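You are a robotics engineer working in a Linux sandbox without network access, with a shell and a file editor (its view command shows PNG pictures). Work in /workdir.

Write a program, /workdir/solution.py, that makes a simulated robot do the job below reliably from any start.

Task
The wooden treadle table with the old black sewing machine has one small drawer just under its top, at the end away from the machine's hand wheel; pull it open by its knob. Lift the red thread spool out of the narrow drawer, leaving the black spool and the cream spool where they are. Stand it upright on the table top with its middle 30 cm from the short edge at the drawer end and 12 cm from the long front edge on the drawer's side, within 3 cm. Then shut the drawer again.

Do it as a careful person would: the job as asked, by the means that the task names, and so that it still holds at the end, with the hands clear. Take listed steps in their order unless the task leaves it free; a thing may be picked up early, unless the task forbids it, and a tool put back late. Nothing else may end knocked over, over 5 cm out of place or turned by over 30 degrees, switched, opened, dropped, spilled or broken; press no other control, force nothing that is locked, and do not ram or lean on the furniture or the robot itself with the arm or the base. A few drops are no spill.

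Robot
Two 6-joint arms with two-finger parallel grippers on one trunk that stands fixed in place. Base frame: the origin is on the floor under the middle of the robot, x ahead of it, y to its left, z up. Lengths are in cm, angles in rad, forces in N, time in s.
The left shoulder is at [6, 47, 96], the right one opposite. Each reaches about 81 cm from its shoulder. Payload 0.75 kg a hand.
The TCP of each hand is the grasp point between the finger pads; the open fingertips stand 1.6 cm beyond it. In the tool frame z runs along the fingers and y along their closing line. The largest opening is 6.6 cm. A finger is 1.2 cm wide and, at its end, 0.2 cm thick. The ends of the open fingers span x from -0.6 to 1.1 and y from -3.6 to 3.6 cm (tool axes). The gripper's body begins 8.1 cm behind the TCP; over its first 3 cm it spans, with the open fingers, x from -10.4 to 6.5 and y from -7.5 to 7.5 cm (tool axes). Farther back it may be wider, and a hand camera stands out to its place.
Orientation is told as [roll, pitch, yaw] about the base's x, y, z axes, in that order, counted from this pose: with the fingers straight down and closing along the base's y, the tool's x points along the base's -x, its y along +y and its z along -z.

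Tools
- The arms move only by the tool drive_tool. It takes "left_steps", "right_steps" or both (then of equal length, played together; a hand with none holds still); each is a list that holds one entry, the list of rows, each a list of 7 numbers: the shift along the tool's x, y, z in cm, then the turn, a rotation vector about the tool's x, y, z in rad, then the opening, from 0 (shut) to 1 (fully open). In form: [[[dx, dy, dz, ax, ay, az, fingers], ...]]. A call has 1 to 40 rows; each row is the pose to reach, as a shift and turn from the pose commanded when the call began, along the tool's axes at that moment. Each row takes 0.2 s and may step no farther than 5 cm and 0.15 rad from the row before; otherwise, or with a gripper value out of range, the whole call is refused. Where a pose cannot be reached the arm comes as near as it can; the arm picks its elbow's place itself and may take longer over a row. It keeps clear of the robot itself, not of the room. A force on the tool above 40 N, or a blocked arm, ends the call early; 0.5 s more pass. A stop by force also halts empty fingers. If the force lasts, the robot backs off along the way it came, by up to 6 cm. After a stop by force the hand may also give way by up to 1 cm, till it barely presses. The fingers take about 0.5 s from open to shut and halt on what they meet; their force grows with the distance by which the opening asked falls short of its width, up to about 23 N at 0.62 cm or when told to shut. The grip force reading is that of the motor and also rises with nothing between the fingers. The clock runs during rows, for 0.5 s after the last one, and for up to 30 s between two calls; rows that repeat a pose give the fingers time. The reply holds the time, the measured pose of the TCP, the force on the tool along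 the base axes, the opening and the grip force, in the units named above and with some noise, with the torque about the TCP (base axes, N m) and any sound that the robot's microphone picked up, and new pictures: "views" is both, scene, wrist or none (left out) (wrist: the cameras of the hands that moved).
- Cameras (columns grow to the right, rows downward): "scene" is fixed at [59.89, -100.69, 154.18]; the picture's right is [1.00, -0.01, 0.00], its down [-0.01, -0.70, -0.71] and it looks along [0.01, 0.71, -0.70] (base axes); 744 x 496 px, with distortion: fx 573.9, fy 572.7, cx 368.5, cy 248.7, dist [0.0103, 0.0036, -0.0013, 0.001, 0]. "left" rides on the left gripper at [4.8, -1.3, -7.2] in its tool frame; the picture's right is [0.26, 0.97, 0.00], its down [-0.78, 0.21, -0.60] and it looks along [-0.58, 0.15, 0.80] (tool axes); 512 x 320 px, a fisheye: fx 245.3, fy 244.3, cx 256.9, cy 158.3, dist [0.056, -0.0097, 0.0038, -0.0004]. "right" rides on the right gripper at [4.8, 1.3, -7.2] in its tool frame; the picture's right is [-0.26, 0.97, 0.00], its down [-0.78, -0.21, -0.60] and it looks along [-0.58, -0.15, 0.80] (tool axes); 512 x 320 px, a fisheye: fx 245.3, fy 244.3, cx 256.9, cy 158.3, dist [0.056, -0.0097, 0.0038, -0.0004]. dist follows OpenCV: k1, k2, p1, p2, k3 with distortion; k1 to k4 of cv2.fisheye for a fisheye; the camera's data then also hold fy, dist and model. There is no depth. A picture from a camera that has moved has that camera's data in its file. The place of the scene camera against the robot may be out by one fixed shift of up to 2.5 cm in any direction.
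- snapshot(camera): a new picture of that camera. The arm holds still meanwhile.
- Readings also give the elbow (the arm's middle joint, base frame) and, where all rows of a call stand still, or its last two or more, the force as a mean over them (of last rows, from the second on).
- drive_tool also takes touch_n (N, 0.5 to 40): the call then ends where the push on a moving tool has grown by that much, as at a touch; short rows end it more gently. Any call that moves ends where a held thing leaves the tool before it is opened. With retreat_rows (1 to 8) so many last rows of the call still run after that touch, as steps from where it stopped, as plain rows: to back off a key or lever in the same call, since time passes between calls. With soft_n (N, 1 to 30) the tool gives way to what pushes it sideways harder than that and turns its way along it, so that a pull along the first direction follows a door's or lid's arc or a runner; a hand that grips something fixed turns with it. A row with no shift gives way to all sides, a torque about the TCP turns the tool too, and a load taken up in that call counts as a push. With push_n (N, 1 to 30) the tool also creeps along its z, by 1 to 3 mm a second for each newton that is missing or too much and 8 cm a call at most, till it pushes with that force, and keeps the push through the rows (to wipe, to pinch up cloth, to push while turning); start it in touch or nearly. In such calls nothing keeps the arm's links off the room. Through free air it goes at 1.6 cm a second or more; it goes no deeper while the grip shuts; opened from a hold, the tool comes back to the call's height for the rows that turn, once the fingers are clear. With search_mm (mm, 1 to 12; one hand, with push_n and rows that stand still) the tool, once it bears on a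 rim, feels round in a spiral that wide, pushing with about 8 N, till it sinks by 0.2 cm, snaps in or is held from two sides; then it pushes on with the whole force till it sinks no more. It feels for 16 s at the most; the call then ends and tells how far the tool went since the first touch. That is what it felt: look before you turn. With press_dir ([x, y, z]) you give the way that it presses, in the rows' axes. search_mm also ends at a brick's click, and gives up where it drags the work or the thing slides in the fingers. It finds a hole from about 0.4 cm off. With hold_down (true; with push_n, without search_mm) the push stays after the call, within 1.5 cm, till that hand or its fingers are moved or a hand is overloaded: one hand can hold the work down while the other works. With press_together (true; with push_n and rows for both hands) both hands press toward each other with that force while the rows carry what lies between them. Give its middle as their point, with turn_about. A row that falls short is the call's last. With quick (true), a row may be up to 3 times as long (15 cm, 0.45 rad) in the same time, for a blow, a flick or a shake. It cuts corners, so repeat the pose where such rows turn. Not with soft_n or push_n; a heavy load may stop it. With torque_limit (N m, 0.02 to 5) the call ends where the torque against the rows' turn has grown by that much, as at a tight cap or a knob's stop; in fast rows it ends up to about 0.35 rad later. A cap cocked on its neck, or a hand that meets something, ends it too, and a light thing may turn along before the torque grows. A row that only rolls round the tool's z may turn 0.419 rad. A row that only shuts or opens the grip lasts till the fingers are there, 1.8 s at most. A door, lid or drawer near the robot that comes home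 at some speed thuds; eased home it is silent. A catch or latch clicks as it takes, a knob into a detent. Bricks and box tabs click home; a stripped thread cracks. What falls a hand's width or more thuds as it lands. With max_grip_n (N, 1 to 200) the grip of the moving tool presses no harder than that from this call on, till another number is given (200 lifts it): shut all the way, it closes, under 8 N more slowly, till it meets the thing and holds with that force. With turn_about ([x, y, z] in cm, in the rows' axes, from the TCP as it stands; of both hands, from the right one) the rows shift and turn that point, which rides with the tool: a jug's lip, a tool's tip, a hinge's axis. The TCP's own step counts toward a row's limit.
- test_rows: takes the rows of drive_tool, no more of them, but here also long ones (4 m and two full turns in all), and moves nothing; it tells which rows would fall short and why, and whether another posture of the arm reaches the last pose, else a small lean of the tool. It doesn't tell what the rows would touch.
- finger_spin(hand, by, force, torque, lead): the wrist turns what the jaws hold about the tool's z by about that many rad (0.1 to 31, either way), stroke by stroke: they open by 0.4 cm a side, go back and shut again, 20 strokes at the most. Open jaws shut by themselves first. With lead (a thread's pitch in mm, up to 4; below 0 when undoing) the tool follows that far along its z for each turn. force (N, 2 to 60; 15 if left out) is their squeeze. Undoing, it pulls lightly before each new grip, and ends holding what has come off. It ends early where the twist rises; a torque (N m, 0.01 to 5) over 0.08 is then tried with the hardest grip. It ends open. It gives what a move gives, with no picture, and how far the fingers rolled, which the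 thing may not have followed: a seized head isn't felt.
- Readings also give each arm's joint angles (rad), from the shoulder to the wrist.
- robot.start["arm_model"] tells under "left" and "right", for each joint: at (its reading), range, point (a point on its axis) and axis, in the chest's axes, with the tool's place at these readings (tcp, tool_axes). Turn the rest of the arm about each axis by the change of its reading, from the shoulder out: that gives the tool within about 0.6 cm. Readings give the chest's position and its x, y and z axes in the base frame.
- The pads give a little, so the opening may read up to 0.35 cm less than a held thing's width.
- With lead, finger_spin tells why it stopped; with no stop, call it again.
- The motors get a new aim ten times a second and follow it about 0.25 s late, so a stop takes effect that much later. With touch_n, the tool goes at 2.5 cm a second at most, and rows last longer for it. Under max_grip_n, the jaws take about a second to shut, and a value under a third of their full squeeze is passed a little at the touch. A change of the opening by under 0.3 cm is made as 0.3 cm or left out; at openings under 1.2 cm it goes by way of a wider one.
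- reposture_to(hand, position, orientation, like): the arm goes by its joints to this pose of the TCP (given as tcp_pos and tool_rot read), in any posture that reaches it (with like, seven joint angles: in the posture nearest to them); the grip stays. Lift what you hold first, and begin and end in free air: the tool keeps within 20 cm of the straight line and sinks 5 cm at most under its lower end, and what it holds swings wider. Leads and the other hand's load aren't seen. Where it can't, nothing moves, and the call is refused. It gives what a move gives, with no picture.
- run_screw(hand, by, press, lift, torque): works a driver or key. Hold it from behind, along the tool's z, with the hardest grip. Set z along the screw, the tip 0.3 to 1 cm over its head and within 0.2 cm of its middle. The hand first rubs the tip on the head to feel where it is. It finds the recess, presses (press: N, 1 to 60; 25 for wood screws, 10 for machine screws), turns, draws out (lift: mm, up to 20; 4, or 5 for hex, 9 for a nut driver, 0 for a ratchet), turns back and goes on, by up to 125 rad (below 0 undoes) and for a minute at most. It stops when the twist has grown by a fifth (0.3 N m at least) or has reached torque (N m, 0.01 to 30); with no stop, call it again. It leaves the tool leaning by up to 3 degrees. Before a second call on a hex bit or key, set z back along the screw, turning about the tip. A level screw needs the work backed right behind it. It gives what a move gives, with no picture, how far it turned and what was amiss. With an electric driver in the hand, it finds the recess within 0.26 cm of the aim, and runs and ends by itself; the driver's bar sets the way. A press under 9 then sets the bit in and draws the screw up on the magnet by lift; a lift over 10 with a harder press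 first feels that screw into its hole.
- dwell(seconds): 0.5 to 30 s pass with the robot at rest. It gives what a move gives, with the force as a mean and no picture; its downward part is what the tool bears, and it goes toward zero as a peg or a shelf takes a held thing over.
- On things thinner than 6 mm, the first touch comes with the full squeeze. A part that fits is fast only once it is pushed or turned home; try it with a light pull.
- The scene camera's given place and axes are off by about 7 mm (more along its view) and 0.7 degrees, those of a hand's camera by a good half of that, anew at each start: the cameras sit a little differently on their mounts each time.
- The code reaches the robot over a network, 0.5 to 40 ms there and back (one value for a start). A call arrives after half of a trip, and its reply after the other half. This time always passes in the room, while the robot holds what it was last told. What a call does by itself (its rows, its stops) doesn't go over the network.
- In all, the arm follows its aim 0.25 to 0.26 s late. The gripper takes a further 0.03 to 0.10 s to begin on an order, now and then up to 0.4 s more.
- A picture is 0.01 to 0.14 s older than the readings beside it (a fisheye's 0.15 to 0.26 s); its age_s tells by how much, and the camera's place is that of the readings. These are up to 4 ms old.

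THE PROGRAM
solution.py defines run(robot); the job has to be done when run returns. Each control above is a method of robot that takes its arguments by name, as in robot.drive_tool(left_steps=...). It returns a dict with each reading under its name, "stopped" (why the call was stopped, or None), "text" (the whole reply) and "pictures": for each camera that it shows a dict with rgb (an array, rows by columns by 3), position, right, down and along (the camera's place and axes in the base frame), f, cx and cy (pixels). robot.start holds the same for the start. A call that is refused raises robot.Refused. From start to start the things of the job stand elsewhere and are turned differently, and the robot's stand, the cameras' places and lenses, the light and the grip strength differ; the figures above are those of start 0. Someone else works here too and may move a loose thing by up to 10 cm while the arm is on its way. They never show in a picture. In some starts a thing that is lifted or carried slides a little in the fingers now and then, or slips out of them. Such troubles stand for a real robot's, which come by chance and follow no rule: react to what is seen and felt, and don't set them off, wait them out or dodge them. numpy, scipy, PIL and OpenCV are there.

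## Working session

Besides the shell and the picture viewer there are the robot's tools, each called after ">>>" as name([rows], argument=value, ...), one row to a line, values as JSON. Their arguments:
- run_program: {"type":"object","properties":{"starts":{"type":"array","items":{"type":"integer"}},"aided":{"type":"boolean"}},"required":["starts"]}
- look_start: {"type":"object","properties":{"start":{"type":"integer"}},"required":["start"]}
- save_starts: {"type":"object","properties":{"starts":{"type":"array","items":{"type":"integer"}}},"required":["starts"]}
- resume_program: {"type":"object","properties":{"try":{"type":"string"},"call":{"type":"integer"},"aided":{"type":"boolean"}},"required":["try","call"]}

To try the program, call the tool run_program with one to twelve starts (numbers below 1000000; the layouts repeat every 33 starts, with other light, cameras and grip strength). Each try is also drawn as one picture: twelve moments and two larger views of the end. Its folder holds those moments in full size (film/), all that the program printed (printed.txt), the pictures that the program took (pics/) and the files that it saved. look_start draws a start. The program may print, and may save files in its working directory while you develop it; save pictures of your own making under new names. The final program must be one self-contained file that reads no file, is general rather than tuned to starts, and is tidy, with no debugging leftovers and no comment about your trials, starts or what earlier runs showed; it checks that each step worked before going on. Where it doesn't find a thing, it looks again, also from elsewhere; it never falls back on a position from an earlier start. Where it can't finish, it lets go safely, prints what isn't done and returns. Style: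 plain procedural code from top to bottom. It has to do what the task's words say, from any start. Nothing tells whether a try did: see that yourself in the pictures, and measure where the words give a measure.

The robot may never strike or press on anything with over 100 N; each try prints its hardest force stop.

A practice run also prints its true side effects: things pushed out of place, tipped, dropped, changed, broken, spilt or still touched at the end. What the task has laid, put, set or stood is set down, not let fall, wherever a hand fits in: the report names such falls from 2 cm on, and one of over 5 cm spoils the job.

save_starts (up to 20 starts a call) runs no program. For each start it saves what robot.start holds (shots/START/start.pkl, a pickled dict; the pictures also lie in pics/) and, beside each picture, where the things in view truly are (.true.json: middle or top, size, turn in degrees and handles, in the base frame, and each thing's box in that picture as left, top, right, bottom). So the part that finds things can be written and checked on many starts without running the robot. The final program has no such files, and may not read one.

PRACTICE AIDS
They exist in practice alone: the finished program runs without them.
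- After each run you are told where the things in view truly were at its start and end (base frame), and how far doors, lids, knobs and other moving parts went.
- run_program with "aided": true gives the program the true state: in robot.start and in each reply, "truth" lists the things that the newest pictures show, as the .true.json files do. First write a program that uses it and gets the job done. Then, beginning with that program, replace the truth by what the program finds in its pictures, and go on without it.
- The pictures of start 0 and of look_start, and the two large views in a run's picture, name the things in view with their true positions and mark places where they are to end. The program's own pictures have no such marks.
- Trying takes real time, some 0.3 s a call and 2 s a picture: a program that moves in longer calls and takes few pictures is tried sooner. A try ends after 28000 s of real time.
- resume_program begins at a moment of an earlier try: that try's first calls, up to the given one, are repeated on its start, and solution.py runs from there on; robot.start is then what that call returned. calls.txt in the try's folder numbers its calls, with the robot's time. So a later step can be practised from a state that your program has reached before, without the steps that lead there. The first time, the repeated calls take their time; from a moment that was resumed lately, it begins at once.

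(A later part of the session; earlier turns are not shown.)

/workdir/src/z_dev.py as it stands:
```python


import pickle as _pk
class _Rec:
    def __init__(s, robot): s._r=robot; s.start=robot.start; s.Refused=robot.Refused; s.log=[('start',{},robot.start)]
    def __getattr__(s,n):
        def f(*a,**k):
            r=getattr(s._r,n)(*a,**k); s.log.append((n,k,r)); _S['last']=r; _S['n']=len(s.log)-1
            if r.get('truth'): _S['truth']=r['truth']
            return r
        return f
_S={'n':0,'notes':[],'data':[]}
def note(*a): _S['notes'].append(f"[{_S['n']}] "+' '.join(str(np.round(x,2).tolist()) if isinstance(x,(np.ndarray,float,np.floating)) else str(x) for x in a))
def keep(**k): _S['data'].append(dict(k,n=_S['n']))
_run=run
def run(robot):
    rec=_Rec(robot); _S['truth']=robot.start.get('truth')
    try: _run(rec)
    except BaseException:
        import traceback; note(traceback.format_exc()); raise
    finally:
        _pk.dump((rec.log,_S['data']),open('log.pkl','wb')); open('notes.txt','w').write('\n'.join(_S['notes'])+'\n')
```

```bash
cd /workdir && ls && wc -l src/*.py && cat mk.sh && cat src/a_base.py src/b_arm.py
```

```text
ba.pkl
col.py
d1.py
d2.py
d3.py
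d4.py
d5.py
d6.py
d7.py
d8.py
dev.py
e1.py
e2.py
e3.py
ed.py
exp1.py
exp2.py
exp3.py
exp4.py
exp5.py
fing.py
geo.py
kin.py
lib.py
looks.pkl
m0.png
m1.png
m2.png
mk.sh
mont.py
mot.py
ov.py
pics
pnp.py
pnp2.py
runs
shots
show.py
solution.py
src
start0
t1.py
t2.py
t3.py
t4.py
t5.py
t6.py
vis0.py
z.png
z2.png
  105 src/a_base.py
  116 src/b_arm.py
   96 src/c_shape.py
  251 src/d_see.py
  327 src/e_move.py
   22 src/z_dev.py
  917 total
#!/bin/bash
cat src/a_base.py src/b_arm.py src/c_shape.py src/d_see.py src/e_move.py "$@" src/z_dev.py > solution.py
python3 -m pyflakes solution.py 2>/dev/null || python3 -c "import ast;ast.parse(open('solution.py').read())"
"""Take the red spool out of the treadle table's drawer, stand it on the top and shut the drawer.

Lengths are in cm. The table's frame has its origin at the top's front corner at the drawer end,
u runs into the table, v along the front edge (away from the table) and w up.
A pose is a pair (position, rotation matrix).
"""
from contextlib import suppress

import cv2
import numpy as np
from scipy.optimize import least_squares, minimize
from scipy.spatial.transform import Rotation

HANDS = ('left', 'right')
UP = np.array([0.0, 0.0, 1.0])
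DOWNWARD = np.diag([-1.0, 1.0, -1.0])

# The table, its drawer (when shut) and a spool.
TABLE_HEIGHT, TABLE_DEPTH, TABLE_LENGTH, TOP_THICKNESS = 76.0, 44.0, 76.0, 2.0
VENEER_INSET = 0.69
DRAWER_V, DRAWER_TRAVEL = -11.38, 22.5
KNOB, KNOB_RADIUS = np.array([-0.2, DRAWER_V, -7.45]), 1.1
PANEL = np.array([[1.86, DRAWER_V - 5.72, -10.35], [2.8, DRAWER_V + 5.72, -2.3]])
WALL_OUTER, WALL_INNER, WALL_TOP, WALL_BOTTOM, DRAWER_FLOOR = 5.07, 4.57, -4.03, -9.82, -9.3
DRAWER_FRONT, DRAWER_BACK = 3.44, 31.0
SPOOL_RADIUS, THREAD_RADIUS, SPOOL_HEIGHT = 1.6, 1.4, 5.0
GOAL = np.array([12.0, -30.0])


# ---------------------------------------------------------------- poses and cameras

def unit(v):
    v = np.asarray(v, float)
    return v / (np.linalg.norm(v, axis=-1, keepdims=True) + 1e-12)


def turn(vector):
    return Rotation.from_rotvec(vector).as_matrix()


def turn_of(matrix):
    return Rotation.from_matrix(matrix).as_rotvec()


def chain(a, b):
    return a[0] + a[1] @ b[0], a[1] @ b[1]


def inverse(a):
    return -a[1].T @ a[0], a[1].T


def nudge(pose, x):
    return pose[0] + x[:3], turn(x[3:6]) @ pose[1]


def carry(pose, points):
    return pose[0] + np.asarray(points, float) @ pose[1].T


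def attitude(heading, pitch=0.0, roll=0.0):
    """Fingers leaning by pitch toward the heading and by roll to the left of it (degrees)."""
    heading, pitch, roll = np.radians([heading, pitch, roll])
    return turn([0, 0, heading]) @ turn([roll, 0, 0]) @ turn([0, -pitch, 0]) @ DOWNWARD


def camera_pose(pic):
    axes = np.array([pic['right'], pic['down'], pic['along']], float).T
    return np.array(pic['position'], float), Rotation.from_matrix(axes).as_matrix()


def pixels(pic, eye, points):
    """Where points show in a picture taken from the pose eye."""
    c = (np.asarray(points, float) - eye[0]) @ eye[1]
    k = pic['dist']
    if pic['model'] == 'fisheye':
        r = np.hypot(c[..., 0], c[..., 1]) + 1e-9
        t = np.minimum(np.arctan2(r, c[..., 2]), 1.6)
        s = t * (1 + t**2 * (k[0] + t**2 * (k[1] + t**2 * (k[2] + t**2 * k[3])))) / r
        x, y = c[..., 0] * s, c[..., 1] * s
    else:
        depth = np.maximum(c[..., 2], 1e-3)
        a, b = c[..., 0] / depth, c[..., 1] / depth
        q = np.minimum(a * a + b * b, 2.0)
        s = 1 + q * (k[0] + q * (k[1] + q * k[4]))
        x = a * s + 2 * k[2] * a * b + k[3] * (q + 2 * a * a)
        y = b * s + 2 * k[3] * a * b + k[2] * (q + 2 * b * b)
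    return np.stack([pic['cx'] + pic['f'] * x, pic['cy'] + pic['fy'] * y], -1)


def in_picture(pic, uv, border=3):
    height, width = pic['rgb'].shape[:2]
    return ((uv > border) & (uv < [width - 1 - border, height - 1 - border])).all(-1)


def sample(image, uv):
    grid = uv.reshape(uv.shape[0], -1, 2).astype(np.float32)
    values = cv2.remap(image, grid[..., 0], grid[..., 1], cv2.INTER_LINEAR, borderMode=cv2.BORDER_REPLICATE)
    return values.reshape(uv.shape[:-1] + image.shape[2:])


def ramp(value, low, high):
    return np.clip((value - low) / (high - low), 0, 1)


# ---------------------------------------------------------------- the arms

SHOULDER = {'left': np.array([6.0, 47.0, 96.0]), 'right': np.array([6.0, -47.0, 96.0])}
UPPER_ARM, ELBOW_BEND, FOREARM, HAND_LENGTH = 30.585, 0.196, 30.0, 20.0
JOINT_SIGNS = {'left': np.array([-1, 1, 1, -1, 1, -1]), 'right': np.ones(6)}
LINK_TO_TOOL = np.array([[0.0, 0, 1], [0, 1, 0], [-1, 0, 0]])
FULL_OPENING = 6.6
# How far each joint trails its command when it falls (first row) and rises, in rad.
USUAL_LAG = np.array([[-0.003, -0.027, -0.009, -0.003, -0.004, -0.003],
                      [0.003, 0.008, 0.007, 0.003, 0.004, 0.003]])


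class Unfinished(Exception):
    """A step of the job that could not be done."""


def forward(name, joints):
    """The tool's pose in the base frame for joint angles (or rows of them)."""
    joints = np.asarray(joints)
    upper = joints[..., 1] + ELBOW_BEND - np.pi / 2
    lower = upper + joints[..., 2] - ELBOW_BEND
    upper_arm = Rotation.from_euler('ZY', np.stack([joints[..., 0], upper], -1)).as_matrix()
    forearm = Rotation.from_euler('ZY', np.stack([joints[..., 0], lower], -1)).as_matrix()
    axes = forearm @ Rotation.from_euler('XYX', joints[..., 3:]).as_matrix() @ LINK_TO_TOOL
    return SHOULDER[name] + UPPER_ARM * upper_arm[..., 0] + FOREARM * forearm[..., 0] + HAND_LENGTH * axes[..., 2], axes


def joints_for(name, pose):
    """Joint angles for a tool pose (or rows of them) in the base frame, and the reach to spare."""
    wrist = pose[0] - HAND_LENGTH * pose[1][..., 2] - SHOULDER[name]
    span = np.linalg.norm(wrist, axis=-1)
    reach = np.clip(span, 5, UPPER_ARM + FOREARM - 0.3)
    bearing, dip = np.arctan2(wrist[..., 1], wrist[..., 0]), -np.arcsin(wrist[..., 2] / span)
    upper = dip - np.arccos((UPPER_ARM**2 + reach**2 - FOREARM**2) / (2 * UPPER_ARM * reach))
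    lower = dip + np.arccos((FOREARM**2 + reach**2 - UPPER_ARM**2) / (2 * FOREARM * reach))
    forearm = Rotation.from_euler('ZY', np.stack([bearing, lower], -1)).as_matrix()
    hand = Rotation.from_matrix(np.swapaxes(forearm, -1, -2) @ pose[1] @ LINK_TO_TOOL.T).as_euler('XYX')
    arm = np.stack([bearing, upper - ELBOW_BEND + np.pi / 2, lower - upper + ELBOW_BEND], -1)
    return np.concatenate([arm, hand], -1), UPPER_ARM + FOREARM - span


def take_readings(arm, reply):
    name = arm['name']
    axes = Rotation.from_euler('xyz', reply[name + '_tool_rot']).as_matrix() @ DOWNWARD
    arm['read'] = np.array(reply[name + '_tcp_pos'], float), axes
    arm['joints'] = np.delete(reply[name + '_joint angles'], 2) * JOINT_SIGNS[name]
    arm['width'] = reply[name + '_gripper_width']
    arm['force'] = np.array(reply[name + '_ft_force'], float)  # DEV


def anchor(robot, arm, reply):
    """Rows count from the commanded pose, so make that a known one: the pose read in this reply."""
    name = arm['name']
    take_readings(arm, reply)
    arm['command'], arm['lead'] = arm['read'], np.zeros(6)
    with suppress(robot.Refused):
        take_readings(arm, robot.reposture_to(hand=name, position=reply[name + '_tcp_pos'],
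                                              orientation=reply[name + '_tool_rot'],
                                              like=reply[name + '_joint angles']))


def difference(a, b):
    return np.r_[a[0] - b[0], turn_of(a[1] @ b[1].T)]


def between(a, b, step=3.0, swing=0.09):
    """Poses along the straight way from a to b, without a."""
    way = difference(b, a)
    count = int(max(1, np.ceil(np.linalg.norm(way[:3]) / step), np.ceil(np.linalg.norm(way[3:]) / swing)))
    return [nudge(a, way * (i + 1) / count) for i in range(count)]


def send(robot, arm, commands, **options):
    """One call through these commanded poses. Returns why it ended short of them, or None."""
    rows = []
    for command in commands:
        shift, axes = chain(inverse(arm['command']), command)
        rows.append([*shift.tolist(), *turn_of(axes).tolist(), arm['opening'] / FULL_OPENING])
    reply = robot.drive_tool(**{arm['name'] + '_steps': [rows]}, **options)
    take_readings(arm, reply)
    arm['command'] = commands[-1]
    short = [text for key, text in reply.items() if 'out of reach' in key]
    if reply['stopped']:
        arm['command'], arm['lead'] = arm['read'], np.zeros(6)
    elif short:
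        note('SHORT', short)  # DEV
        anchor(robot, arm, reply)
    return reply['stopped'] or (short[0] if short else None)


def follow(robot, arm, path, free=True, **options):
    """Lead the joints' readings through these rows of angles, commanding each joint ahead by its lag.

    Returns why the move was stopped, or None. Moves in free air update the lags.
    """
    joints, run_up, commands = arm['joints'], np.zeros(6), []
    for after in path:
        change, joints = after - joints, after
        run_up = np.where(change * run_up > 0, run_up + change, change)
        arm['lead'] = np.where(abs(run_up) > 0.001, np.where(run_up > 0, arm['lag'][1], arm['lag'][0]), arm['lead'])
        last = commands[-1] if commands else arm['command']
        commands += between(last, forward(arm['name'], joints + arm['lead']), 4.8, 0.14)
    commands.append(commands[-1])
    for first in range(0, len(commands), 40):
        stopped = send(robot, arm, commands[first:first + 40], **options)
        if stopped:
            return stopped
    short = joints - arm['joints']
    if free and abs(short).max() < 0.05:
        for j in np.flatnonzero(abs(run_up) > 0.001):
            side = int(run_up[j] > 0)
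            arm['lag'][side, j] = np.clip(arm['lag'][side, j] + 0.8 * short[j],
                                          USUAL_LAG[side, j] - 0.03, USUAL_LAG[side, j] + 0.03)
    return None
```

```bash
cd /workdir && cat src/c_shape.py src/d_see.py
```

```text
# ---------------------------------------------------------------- shapes and room to move

# A finger's cross-sections: tool z, least and greatest x, and its inner and outer face from the pad.
FINGER_SECTIONS = np.array([[-7.2, -2.2, 2.2, 0.8, 2.85], [-5.5, -2.75, 2.65, 0.65, 2.85],
                            [-4.5, -2.75, 2.6, 0.55, 2.8], [-3.5, -2.2, 1.9, 0.45, 2.6],
                            [1.6, -0.2, 0.8, 0.0, 0.28]])
FINGERTIP = np.array([0.3, 0.0, 1.6])
PLATFORM = np.array([[-25.0, -60.5, 78.0], [18.0, 60.5, 83.6]])
TOP = np.array([[0.1, -TABLE_LENGTH, -TOP_THICKNESS + 0.1], [TABLE_DEPTH, 0.0, 0.0]])
MACHINE = np.array([[23.0, -68.0, 0.0], [41.0, -19.0, 28.0]])


def finger_points():
    points = []
    for z in (1.6, 1.2, 0.8, 0.3, -0.3, -1.0, -1.8, -2.6, -3.5, -4.5, -5.5, -6.4, -7.2):
        low, high, inner, outer = [np.interp(z, FINGER_SECTIONS[:, 0], FINGER_SECTIONS[:, i]) for i in range(1, 5)]
        points += [(x, y, z) for x in np.linspace(low, high, 3 if z > -1.5 else 4) for y in (inner, outer)]
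    return np.array(points)


def box_edge_points(low, high, step=1.5):
    ticks = [np.linspace(a, b, int(np.ceil((b - a) / step)) + 1) for a, b in zip(low, high)]
    grid = np.stack(np.meshgrid(*ticks, indexing='ij'), -1).reshape(-1, 3)
    return grid[(np.isclose(grid, low) | np.isclose(grid, high)).sum(1) >= 2]


def body_points(side):
    return np.vstack([box_edge_points((-2.1, -7.6, -9.9), (2.1, 7.6, -7.2)),
                      box_edge_points((-10.6, -2.3, -13.5), (-4.5, 2.3, -9.2), 2.3),
                      box_edge_points((3.7, 1.5 * side - 1.4, -9.3), (6.5, 1.5 * side + 1.4, -6.4)),
                      box_edge_points((-2.6, -2.6, -22.0), (2.6, 2.6, -10.0), 2.6)])


FINGER = finger_points()
BODY = {'left': body_points(-1), 'right': body_points(1)}


def hand_points(name, opening):
    finger = FINGER + [0, opening / 2, 0]
    return np.vstack([finger, finger * [1, -1, 1], BODY[name]])


def box_gap(points, box):
    beyond = np.maximum(box[0] - points, points - box[1])
    return np.linalg.norm(np.maximum(beyond, 0), axis=-1) + np.minimum(beyond.max(-1), 0)


def drawer_boxes(pulled, spread=0.0):
    """Panel, front wall, side walls and bottom; spread thickens the side walls outward."""
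    v, outer = DRAWER_V, WALL_OUTER + spread
    boxes = np.array([PANEL,
                      [[PANEL[1, 0], v - WALL_OUTER, WALL_BOTTOM], [DRAWER_FRONT, v + WALL_OUTER, WALL_TOP]],
                      [[PANEL[1, 0], v + WALL_INNER, WALL_BOTTOM], [DRAWER_BACK, v + outer, WALL_TOP]],
                      [[PANEL[1, 0], v - outer, WALL_BOTTOM], [DRAWER_BACK, v - WALL_INNER, WALL_TOP]],
                      [[PANEL[1, 0], v - outer, WALL_BOTTOM - spread], [DRAWER_BACK, v + outer, DRAWER_FLOOR]]])
    return boxes - [pulled, 0, 0]


def spool_gap(points, spool):
    """A spool is its middle and the direction of its axis."""
    offset = points - spool[0]
    along = offset @ spool[1]
    side = np.sqrt(np.maximum((offset**2).sum(-1) - along**2, 0)) - SPOOL_RADIUS
    end = abs(along) - SPOOL_HEIGHT / 2
    return np.hypot(np.maximum(side, 0), np.maximum(end, 0)) + np.minimum(np.maximum(side, end), 0)


def room_gap(world, points):
    """Distance of each set of points (table frame) from the furniture and the spools to be left alone."""
    gaps = [box_gap(points, box) for box in (TOP, MACHINE, *drawer_boxes(world['pulled'], 2.0))]
    gaps += [spool_gap(points, spool) for spool in world['others']]
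    gaps.append(np.linalg.norm(points - KNOB + [world['pulled'], 0, 0], axis=-1) - KNOB_RADIUS)
    return np.min(gaps, axis=(0, -1))


def spread_out(poses, points):
    """Points of the tool at each of these stacked poses."""
    return poses[0][:, None] + points @ np.swapaxes(poses[1], 1, 2)


def platform_gap(name, joints):
    """How far the hand and the forearm are from the robot's own platform."""
    poses = forward(name, joints)
    wrist = poses[0] - HAND_LENGTH * poses[1][..., 2]
    forearm = forward(name, joints * [1, 1, 1, 0, 0, 0])[1][..., 2]
    gaps = [box_gap(wrist - back * forearm, PLATFORM) - radius for back, radius in ((0, 3.0), (4, 3.2), (8, 4.2))]
    return np.min([box_gap(spread_out(poses, BODY[name]), PLATFORM).min(-1), *gaps], axis=0)


def joint_slack(joints):
    """How far joint angles are from their ends and from a stretched elbow or wrist, roughly in cm."""
    _, shoulder, elbow, twist, bend, spin = joints.T
    return np.min([15 * (1.2 - shoulder), 6 * (elbow - 0.4), 10 * (bend - 0.17), 10 * (2.17 - bend),
                   6 * (3.0 - abs(twist)), 6 * (3.0 - abs(spin))], axis=0)


# ---------------------------------------------------------------- seeing

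WARM, LIGHT = 0, 1
FIXED, ON_DRAWER, ON_SPOOL = 0, 1, 2


def find_table(pic):
    """The table's pose from the wooden top in the scene picture, or None."""
    rgb = cv2.GaussianBlur(pic['rgb'].astype(np.float32), (0, 0), 1.0)
    tint = (rgb[..., 0] - rgb[..., 2]) / (rgb.sum(2) + 10)
    bright = ramp(rgb.max(2), 70, 110)
    wood = ramp(tint - np.percentile(tint[bright > 0.9], 30), 0.07, 0.13)
    classes = np.dstack([wood * bright, (1 - wood) * ramp(rgb.max(2), 100, 140)]).astype(np.float32)
    grid = np.stack(np.meshgrid(np.arange(-30.0, 170), np.arange(-150.0, 150), [TABLE_HEIGHT], indexing='ij'), -1)
    uv = pixels(pic, camera_pose(pic), grid[:, :, 0])
    wood, floor = np.moveaxis(sample(classes, uv) * in_picture(pic, uv)[..., None], -1, 0)
    around = np.stack(np.meshgrid(np.arange(-52.0, 53), np.arange(-52.0, 53), indexing='ij'), -1)
    best_score, best = 0.2 * TABLE_DEPTH * TABLE_LENGTH, None
    for heading in np.radians(np.arange(-100, 101, 2.0)):
        axes = turn(heading * UP)
        u, v = np.moveaxis(around @ axes[:2, :2], -1, 0)
        beyond = np.maximum(abs(u) - TABLE_DEPTH / 2, abs(v) - TABLE_LENGTH / 2)
        top = 1 - ramp(beyond, -1, 0)
        bare = (1 - top) * (beyond < 5) + ((u > 2) & (u < 16) & (abs(v) < 17))
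        score = cv2.filter2D(wood, -1, (top - 2 * bare).astype(np.float32), borderType=cv2.BORDER_CONSTANT)
        score -= cv2.filter2D(floor, -1, (2 * top).astype(np.float32), borderType=cv2.BORDER_CONSTANT)
        i, j = np.unravel_index(np.argmax(score), score.shape)
        if score[i, j] > best_score:
            best_score = score[i, j]
            best = grid[i, j, 0] + axes @ [-TABLE_DEPTH / 2, TABLE_LENGTH / 2, 0], axes
    return best


def new_view(pic):
    """A picture with the colour channels in which things are sought."""
    rgb = cv2.GaussianBlur(pic['rgb'].astype(np.float32), (0, 0), 0.6)
    red, green, blue = np.moveaxis(rgb, -1, 0)
    return dict(pic, channels=np.dstack([0.6 * (red - blue), 8 * np.sqrt(green + 4)]),
                red=(red - green) / (red + green + 16), covered=np.zeros(red.shape, np.float32))


def cover_fingers(view, mount, width):
    for side in (-1, 1):
        uv = pixels(view, mount, (FINGER + [0, width / 2, 0]) * [1, side, 1])
        cv2.fillConvexPoly(view['covered'], cv2.convexHull(uv.astype(np.int32)), 1.0)
    view['covered'] = cv2.dilate(view['covered'], np.ones((11, 11), np.uint8))


def edge(points, tangents, higher, channel, rides=FIXED):
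    """Rows of edge points: place, tangent, the side on which the channel is higher, channel, carrier."""
    ones = np.ones((len(points), 1))
    return np.hstack([points, ones * unit(tangents), ones * higher, ones * channel, ones * rides])


def straight(start, end, count, *rest):
    return edge(np.linspace(start, end, count), np.subtract(end, start), *rest)


def box_outline(box, eye, counts, inside, channel):
    rows = []
    for a in np.flatnonzero(counts):
        b, c = [i for i in range(3) if i != a]
        for i, j in ((0, 0), (0, 1), (1, 0), (1, 1)):
            if ((eye[b] - box[i, b]) * (2 * i - 1) > 0) != ((eye[c] - box[j, c]) * (2 * j - 1) > 0):
                ends, inward = box.copy(), np.zeros(3)
                ends[:, a] += [0.5, -0.5]
                ends[:, b], ends[:, c], inward[b], inward[c] = box[i, b], box[j, c], 1 - 2 * i, 1 - 2 * j
                rows.append(straight(*ends, counts[a], inside * inward, channel, ON_DRAWER))
    return rows


def knob_outline(pulled, eye):
    """The part of the knob's outline that has the dark panel behind it."""
    middle, rounding = KNOB - [pulled, 0, 0], 0.4
    toward = unit(eye - middle)
    across = unit(np.cross(toward, (0, 1, 0)))
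    angles = np.linspace(0, 2 * np.pi, 20, endpoint=False)[:, None]
    outward = np.cos(angles) * across + np.sin(angles) * np.cross(toward, across)
    normal = unit(outward + toward * KNOB_RADIUS / np.linalg.norm(eye - middle))
    points = middle + rounding * normal + (KNOB_RADIUS - rounding) * unit(normal * [0, 1, 1])
    points[:, 0] += (0.5 - rounding) * np.sign(normal[:, 0])
    behind = eye + (points - eye) * (PANEL[0, 0] - pulled - eye[0]) / (points[:, :1] - eye[0])
    backed = (box_gap(behind, PANEL - [pulled, 0, 0]) < 0.01) & (eye[0] < middle[0] - 2)
    return edge(points, np.cross(toward, outward), -outward, LIGHT, ON_DRAWER)[backed]


def table_edges(pulled, eye):
    a, depth, length = VENEER_INSET, TABLE_DEPTH, TABLE_LENGTH
    rows = [knob_outline(pulled, eye), *box_outline(PANEL - [pulled, 0, 0], eye, (0, 14, 8), -1, LIGHT)]
    if eye[2] > 0.6:
        rows += [straight((a, -1.5, 0), (a, -25, 0), 24, (1, 0, 0), WARM),
                 straight((a, -27, 0), (a, 2 - length, 0), 20, (1, 0, 0), WARM),
                 straight((1.5, -a, 0), (depth - 2, -a, 0), 28, (0, -1, 0), WARM),
                 straight((depth - a, -1.5, 0), (depth - a, -20, 0), 10, (-1, 0, 0), WARM),
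                 straight((2, a - length, 0), (depth - 2, a - length, 0), 14, (0, 1, 0), WARM)]
    if eye[0] < -1:
        rows.append(straight((0.44, -1, -1.75), (0.44, -4.5, -1.75), 6, -UP, LIGHT))
    if pulled > 4:
        box = np.array([[PANEL[1, 0] - pulled, DRAWER_V - WALL_OUTER, WALL_BOTTOM],
                        [2.0, DRAWER_V + WALL_OUTER, WALL_TOP]])
        rows += box_outline(box, eye, (int(pulled), 0, 0), 1, WARM)
    return np.vstack(rows)


def spool_edges(spool, eye, rides):
    """The rim of the end that faces the camera, the hole in it, and the sides of the thread."""
    middle, axis = spool
    axis = axis * np.sign((eye - middle) @ axis)
    across = unit(np.cross(axis, eye - middle))
    toward = np.cross(across, axis)
    angles = np.linspace(0, 2 * np.pi, 20, endpoint=False)[:, None]
    outward = np.cos(angles) * across + np.sin(angles) * toward
    end = middle + axis * SPOOL_HEIGHT / 2
    far = outward[outward @ toward < 0.35]
    rows = [edge(end + SPOOL_RADIUS * far, np.cross(axis, far), -far, LIGHT, rides),
            edge(end + 0.3 * outward[::2], np.cross(axis, outward[::2]), outward[::2], LIGHT, rides)]
    lean = min(THREAD_RADIUS / abs((eye - middle) @ toward), 0.95)
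    for side in (-1, 1):
        normal = side * np.sqrt(1 - lean**2) * across + lean * toward
        line = middle + THREAD_RADIUS * normal
        rows.append(straight(line - 1.9 * axis, line + 1.2 * axis, 7, normal, LIGHT, rides))
    return np.vstack(rows)


def hidden(world, eye, points, spools):
    """Which points the furniture or these spools hide."""
    ray = points - eye
    ray[abs(ray) < 1e-9] = 1e-9
    near = 1 - 0.3 / np.linalg.norm(ray, axis=-1)
    result = np.zeros(points.shape[:-1], bool)
    for box in (TOP, MACHINE, *drawer_boxes(world['pulled'])):
        a, b = (box[0] + 0.12 - eye) / ray, (box[1] - 0.12 - eye) / ray
        enter, leave = np.minimum(a, b).max(-1), np.maximum(a, b).min(-1)
        result |= (enter < leave) & (leave > 0) & (enter < near)
    for middle, axis in spools:
        start, along = (eye - middle) @ axis, ray @ axis + 1e-9
        offset, across = eye - middle - start * axis, ray - along[..., None] * axis
        square = (across**2).sum(-1) + 1e-9
        closest = -(across @ offset) / square
        half = np.sqrt(np.maximum(closest**2 - (offset @ offset - (SPOOL_RADIUS + 0.1)**2) / square, 0))
        a, b = (-SPOOL_HEIGHT / 2 - start) / along, (SPOOL_HEIGHT / 2 - start) / along
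        enter = np.maximum(closest - half, np.minimum(a, b))
        result |= (enter < np.minimum(closest + half, np.maximum(a, b))) & (enter > 0) & (enter < near)
    return result


def clear_in(view, uv):
    return in_picture(view, uv, 5) & (sample(view['covered'], uv) < 0.1)


def edge_normals(view, eye, edges):
    uv = pixels(view, eye, edges[..., :3])
    normal = unit(pixels(view, eye, edges[..., :3] + 0.05 * edges[..., 3:6]) - uv)[..., ::-1] * [1, -1]
    higher = pixels(view, eye, edges[..., :3] + 0.05 * edges[..., 6:9]) - uv
    return uv, normal * np.sign((normal * higher).sum(-1, keepdims=True))


def seek_edges(view, uv, normal, channel, reach):
    """Offset along each normal to the best rise of its channel, and the height of that rise."""
    steps = np.arange(-reach - 2, reach + 2.01, 0.5)
    line = uv[:, None] + steps[:, None] * normal[:, None]
    beside = 1.2 * normal[:, None, ::-1] * [1, -1]
    index = np.arange(len(uv))
    profile = sum(sample(view['channels'], line + k * beside) for k in (-1, 0, 1))[index, :, channel.astype(int)] / 3
    rise, steps = profile[:, 6:] - profile[:, :-6], steps[3:-3]
    best = 1 + np.argmax((rise * np.exp(-0.5 * (steps / reach)**2))[:, 1:-1], 1)
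    for _ in range(2):
        here = rise[index, best]
        best = np.clip(best + (rise[index, best + 1] > here) - (rise[index, best - 1] > here), 1, len(steps) - 2)
    a, b, c = rise[index, best - 1], rise[index, best], rise[index, best + 1]
    return steps[best] + 0.25 * np.clip((a - c) / np.minimum(a - 2 * b + c, -1e-6), -2, 2), b


def fit_edges(view, eye, edges, doubt, start, reaches):
    """Fit the camera's pose (6), the drawer's pull (1) and the spool's shift (3) to the edges.

    The changes are doubt @ z, where z is expected within one of zero.
    Returns z, how many points lie on an edge of the picture, and the covariance of z.
    """
    def placed(z):
        x, rows = doubt @ z, edges.copy()
        rows[edges[:, 10] == ON_DRAWER, 0] -= x[6]
        rows[edges[:, 10] == ON_SPOOL, :3] += x[7:]
        return nudge(eye, x), rows

    def project(z):
        pose, rows = placed(z)
        return pixels(view, pose, rows[:, :3])

    z = start
    for reach in reaches:
        uv, normal = edge_normals(view, *placed(z))
        offset, rise = seek_edges(view, uv, normal, edges[:, 9], reach)
        trust = ramp(rise, 4, 16) * clear_in(view, uv)
        slopes = np.array([((project(z + 1e-3 * e) - uv) * normal).sum(1) / 1e-3 for e in np.eye(10)]).T
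        noise, step = max(1.0, reach / 5), np.zeros(10)
        for width in (4, 2, 1, 1, 1):
            miss = (offset - slopes @ step) / noise
            weight = trust / (1 + (miss / width)**2) / (1.5 * noise)**2
            system = slopes.T @ (slopes * weight[:, None]) + np.eye(10)
            step = np.linalg.solve(system, slopes.T @ (weight * offset) - z)
        z = z + step
    return z, (trust * (abs(miss) < 1.5)).sum(), np.linalg.inv(system)


def fit_view(world, view, eye, covariance, spool=None, tries=10):
    """The best fit from several starting guesses: the changes, the share of edges matched, the covariance."""
    rng, doubt = np.random.default_rng(0), np.linalg.cholesky(covariance)

    def edges_from(position):
        rows = table_edges(world['pulled'], position)
        rows = rows[~hidden(world, position, rows[:, :3], world['others'] + ([spool] if spool else []))]
        if spool:
            extra = spool_edges(spool, position, ON_SPOOL)
            rows = np.vstack([rows, extra[~hidden(world, position, extra[:, :3], world['others'])]])
        return rows

    edges, fits = edges_from(eye[0]), []
    for i in range(tries):
        start = rng.normal(size=10) * (i > 1)
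        z, matched, _ = fit_edges(view, eye, edges, doubt, start, (24, 14, 8, 4, 3) if i % 2 else (10, 5, 3))
        fits.append((matched - z @ z / 2, i, z))
    z = max(fits)[2]
    edges = edges_from(eye[0] + (doubt @ z)[:3])
    z, matched, spread = fit_edges(view, eye, edges, doubt, z, (5, 3, 3))
    showing = clear_in(view, pixels(view, nudge(eye, doubt @ z), edges[:, :3])).sum()
    return doubt @ z, matched / max(showing, 30), doubt @ spread @ doubt.T


def fit_mount(view, mount):
    """The camera's pose on the hand, from the outline of the fully open fingertips."""
    rows = []
    for side in (-1, 1):
        a, b = np.array([-0.155, side * 3.287, 1.6]), np.array([0.779, side * 3.287, 1.6])
        c = b + [0, side * 0.294, 0]
        inner, outer = np.array([-0.353, side * 0.095, -1]), np.array([0.217, side * 0.38, -1])
        rows += [straight(a + 0.2 * (b - a), a + 0.8 * (b - a), 6, (0, -side / 2, 1), LIGHT),
                 straight(a + 0.3 * inner, a + 3 * inner, 12, (-1, -side, 0), LIGHT),
                 straight(c + 0.3 * outer, c + 3 * outer, 12, (1, side, 1), LIGHT)]
    edges = np.vstack(rows)
    uv, normal = edge_normals(view, mount, edges)
    shifts = np.stack(np.meshgrid(np.arange(-32.0, 33, 2), np.arange(-32.0, 33, 2)), -1).reshape(-1, 1, 2)
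    light = view['channels'][..., LIGHT].copy()
    contrast = sample(light, uv + shifts + 4 * normal) - sample(light, uv + shifts - 4 * normal)
    shift = shifts[np.argmax(np.clip(contrast, -10, 25).sum(1)), 0]
    doubt, start = np.array([0.4] * 3 + [0.004] * 3 + [1e-3] * 4), np.zeros(10)
    start[:3] = -mount[1][:, :2] @ shift * np.linalg.norm(FINGERTIP - mount[0]) / view['f']
    z = fit_edges(view, mount, edges, np.diag(doubt), start / doubt, (8, 5, 3, 3))[0]
    return nudge(mount, doubt * z)
```

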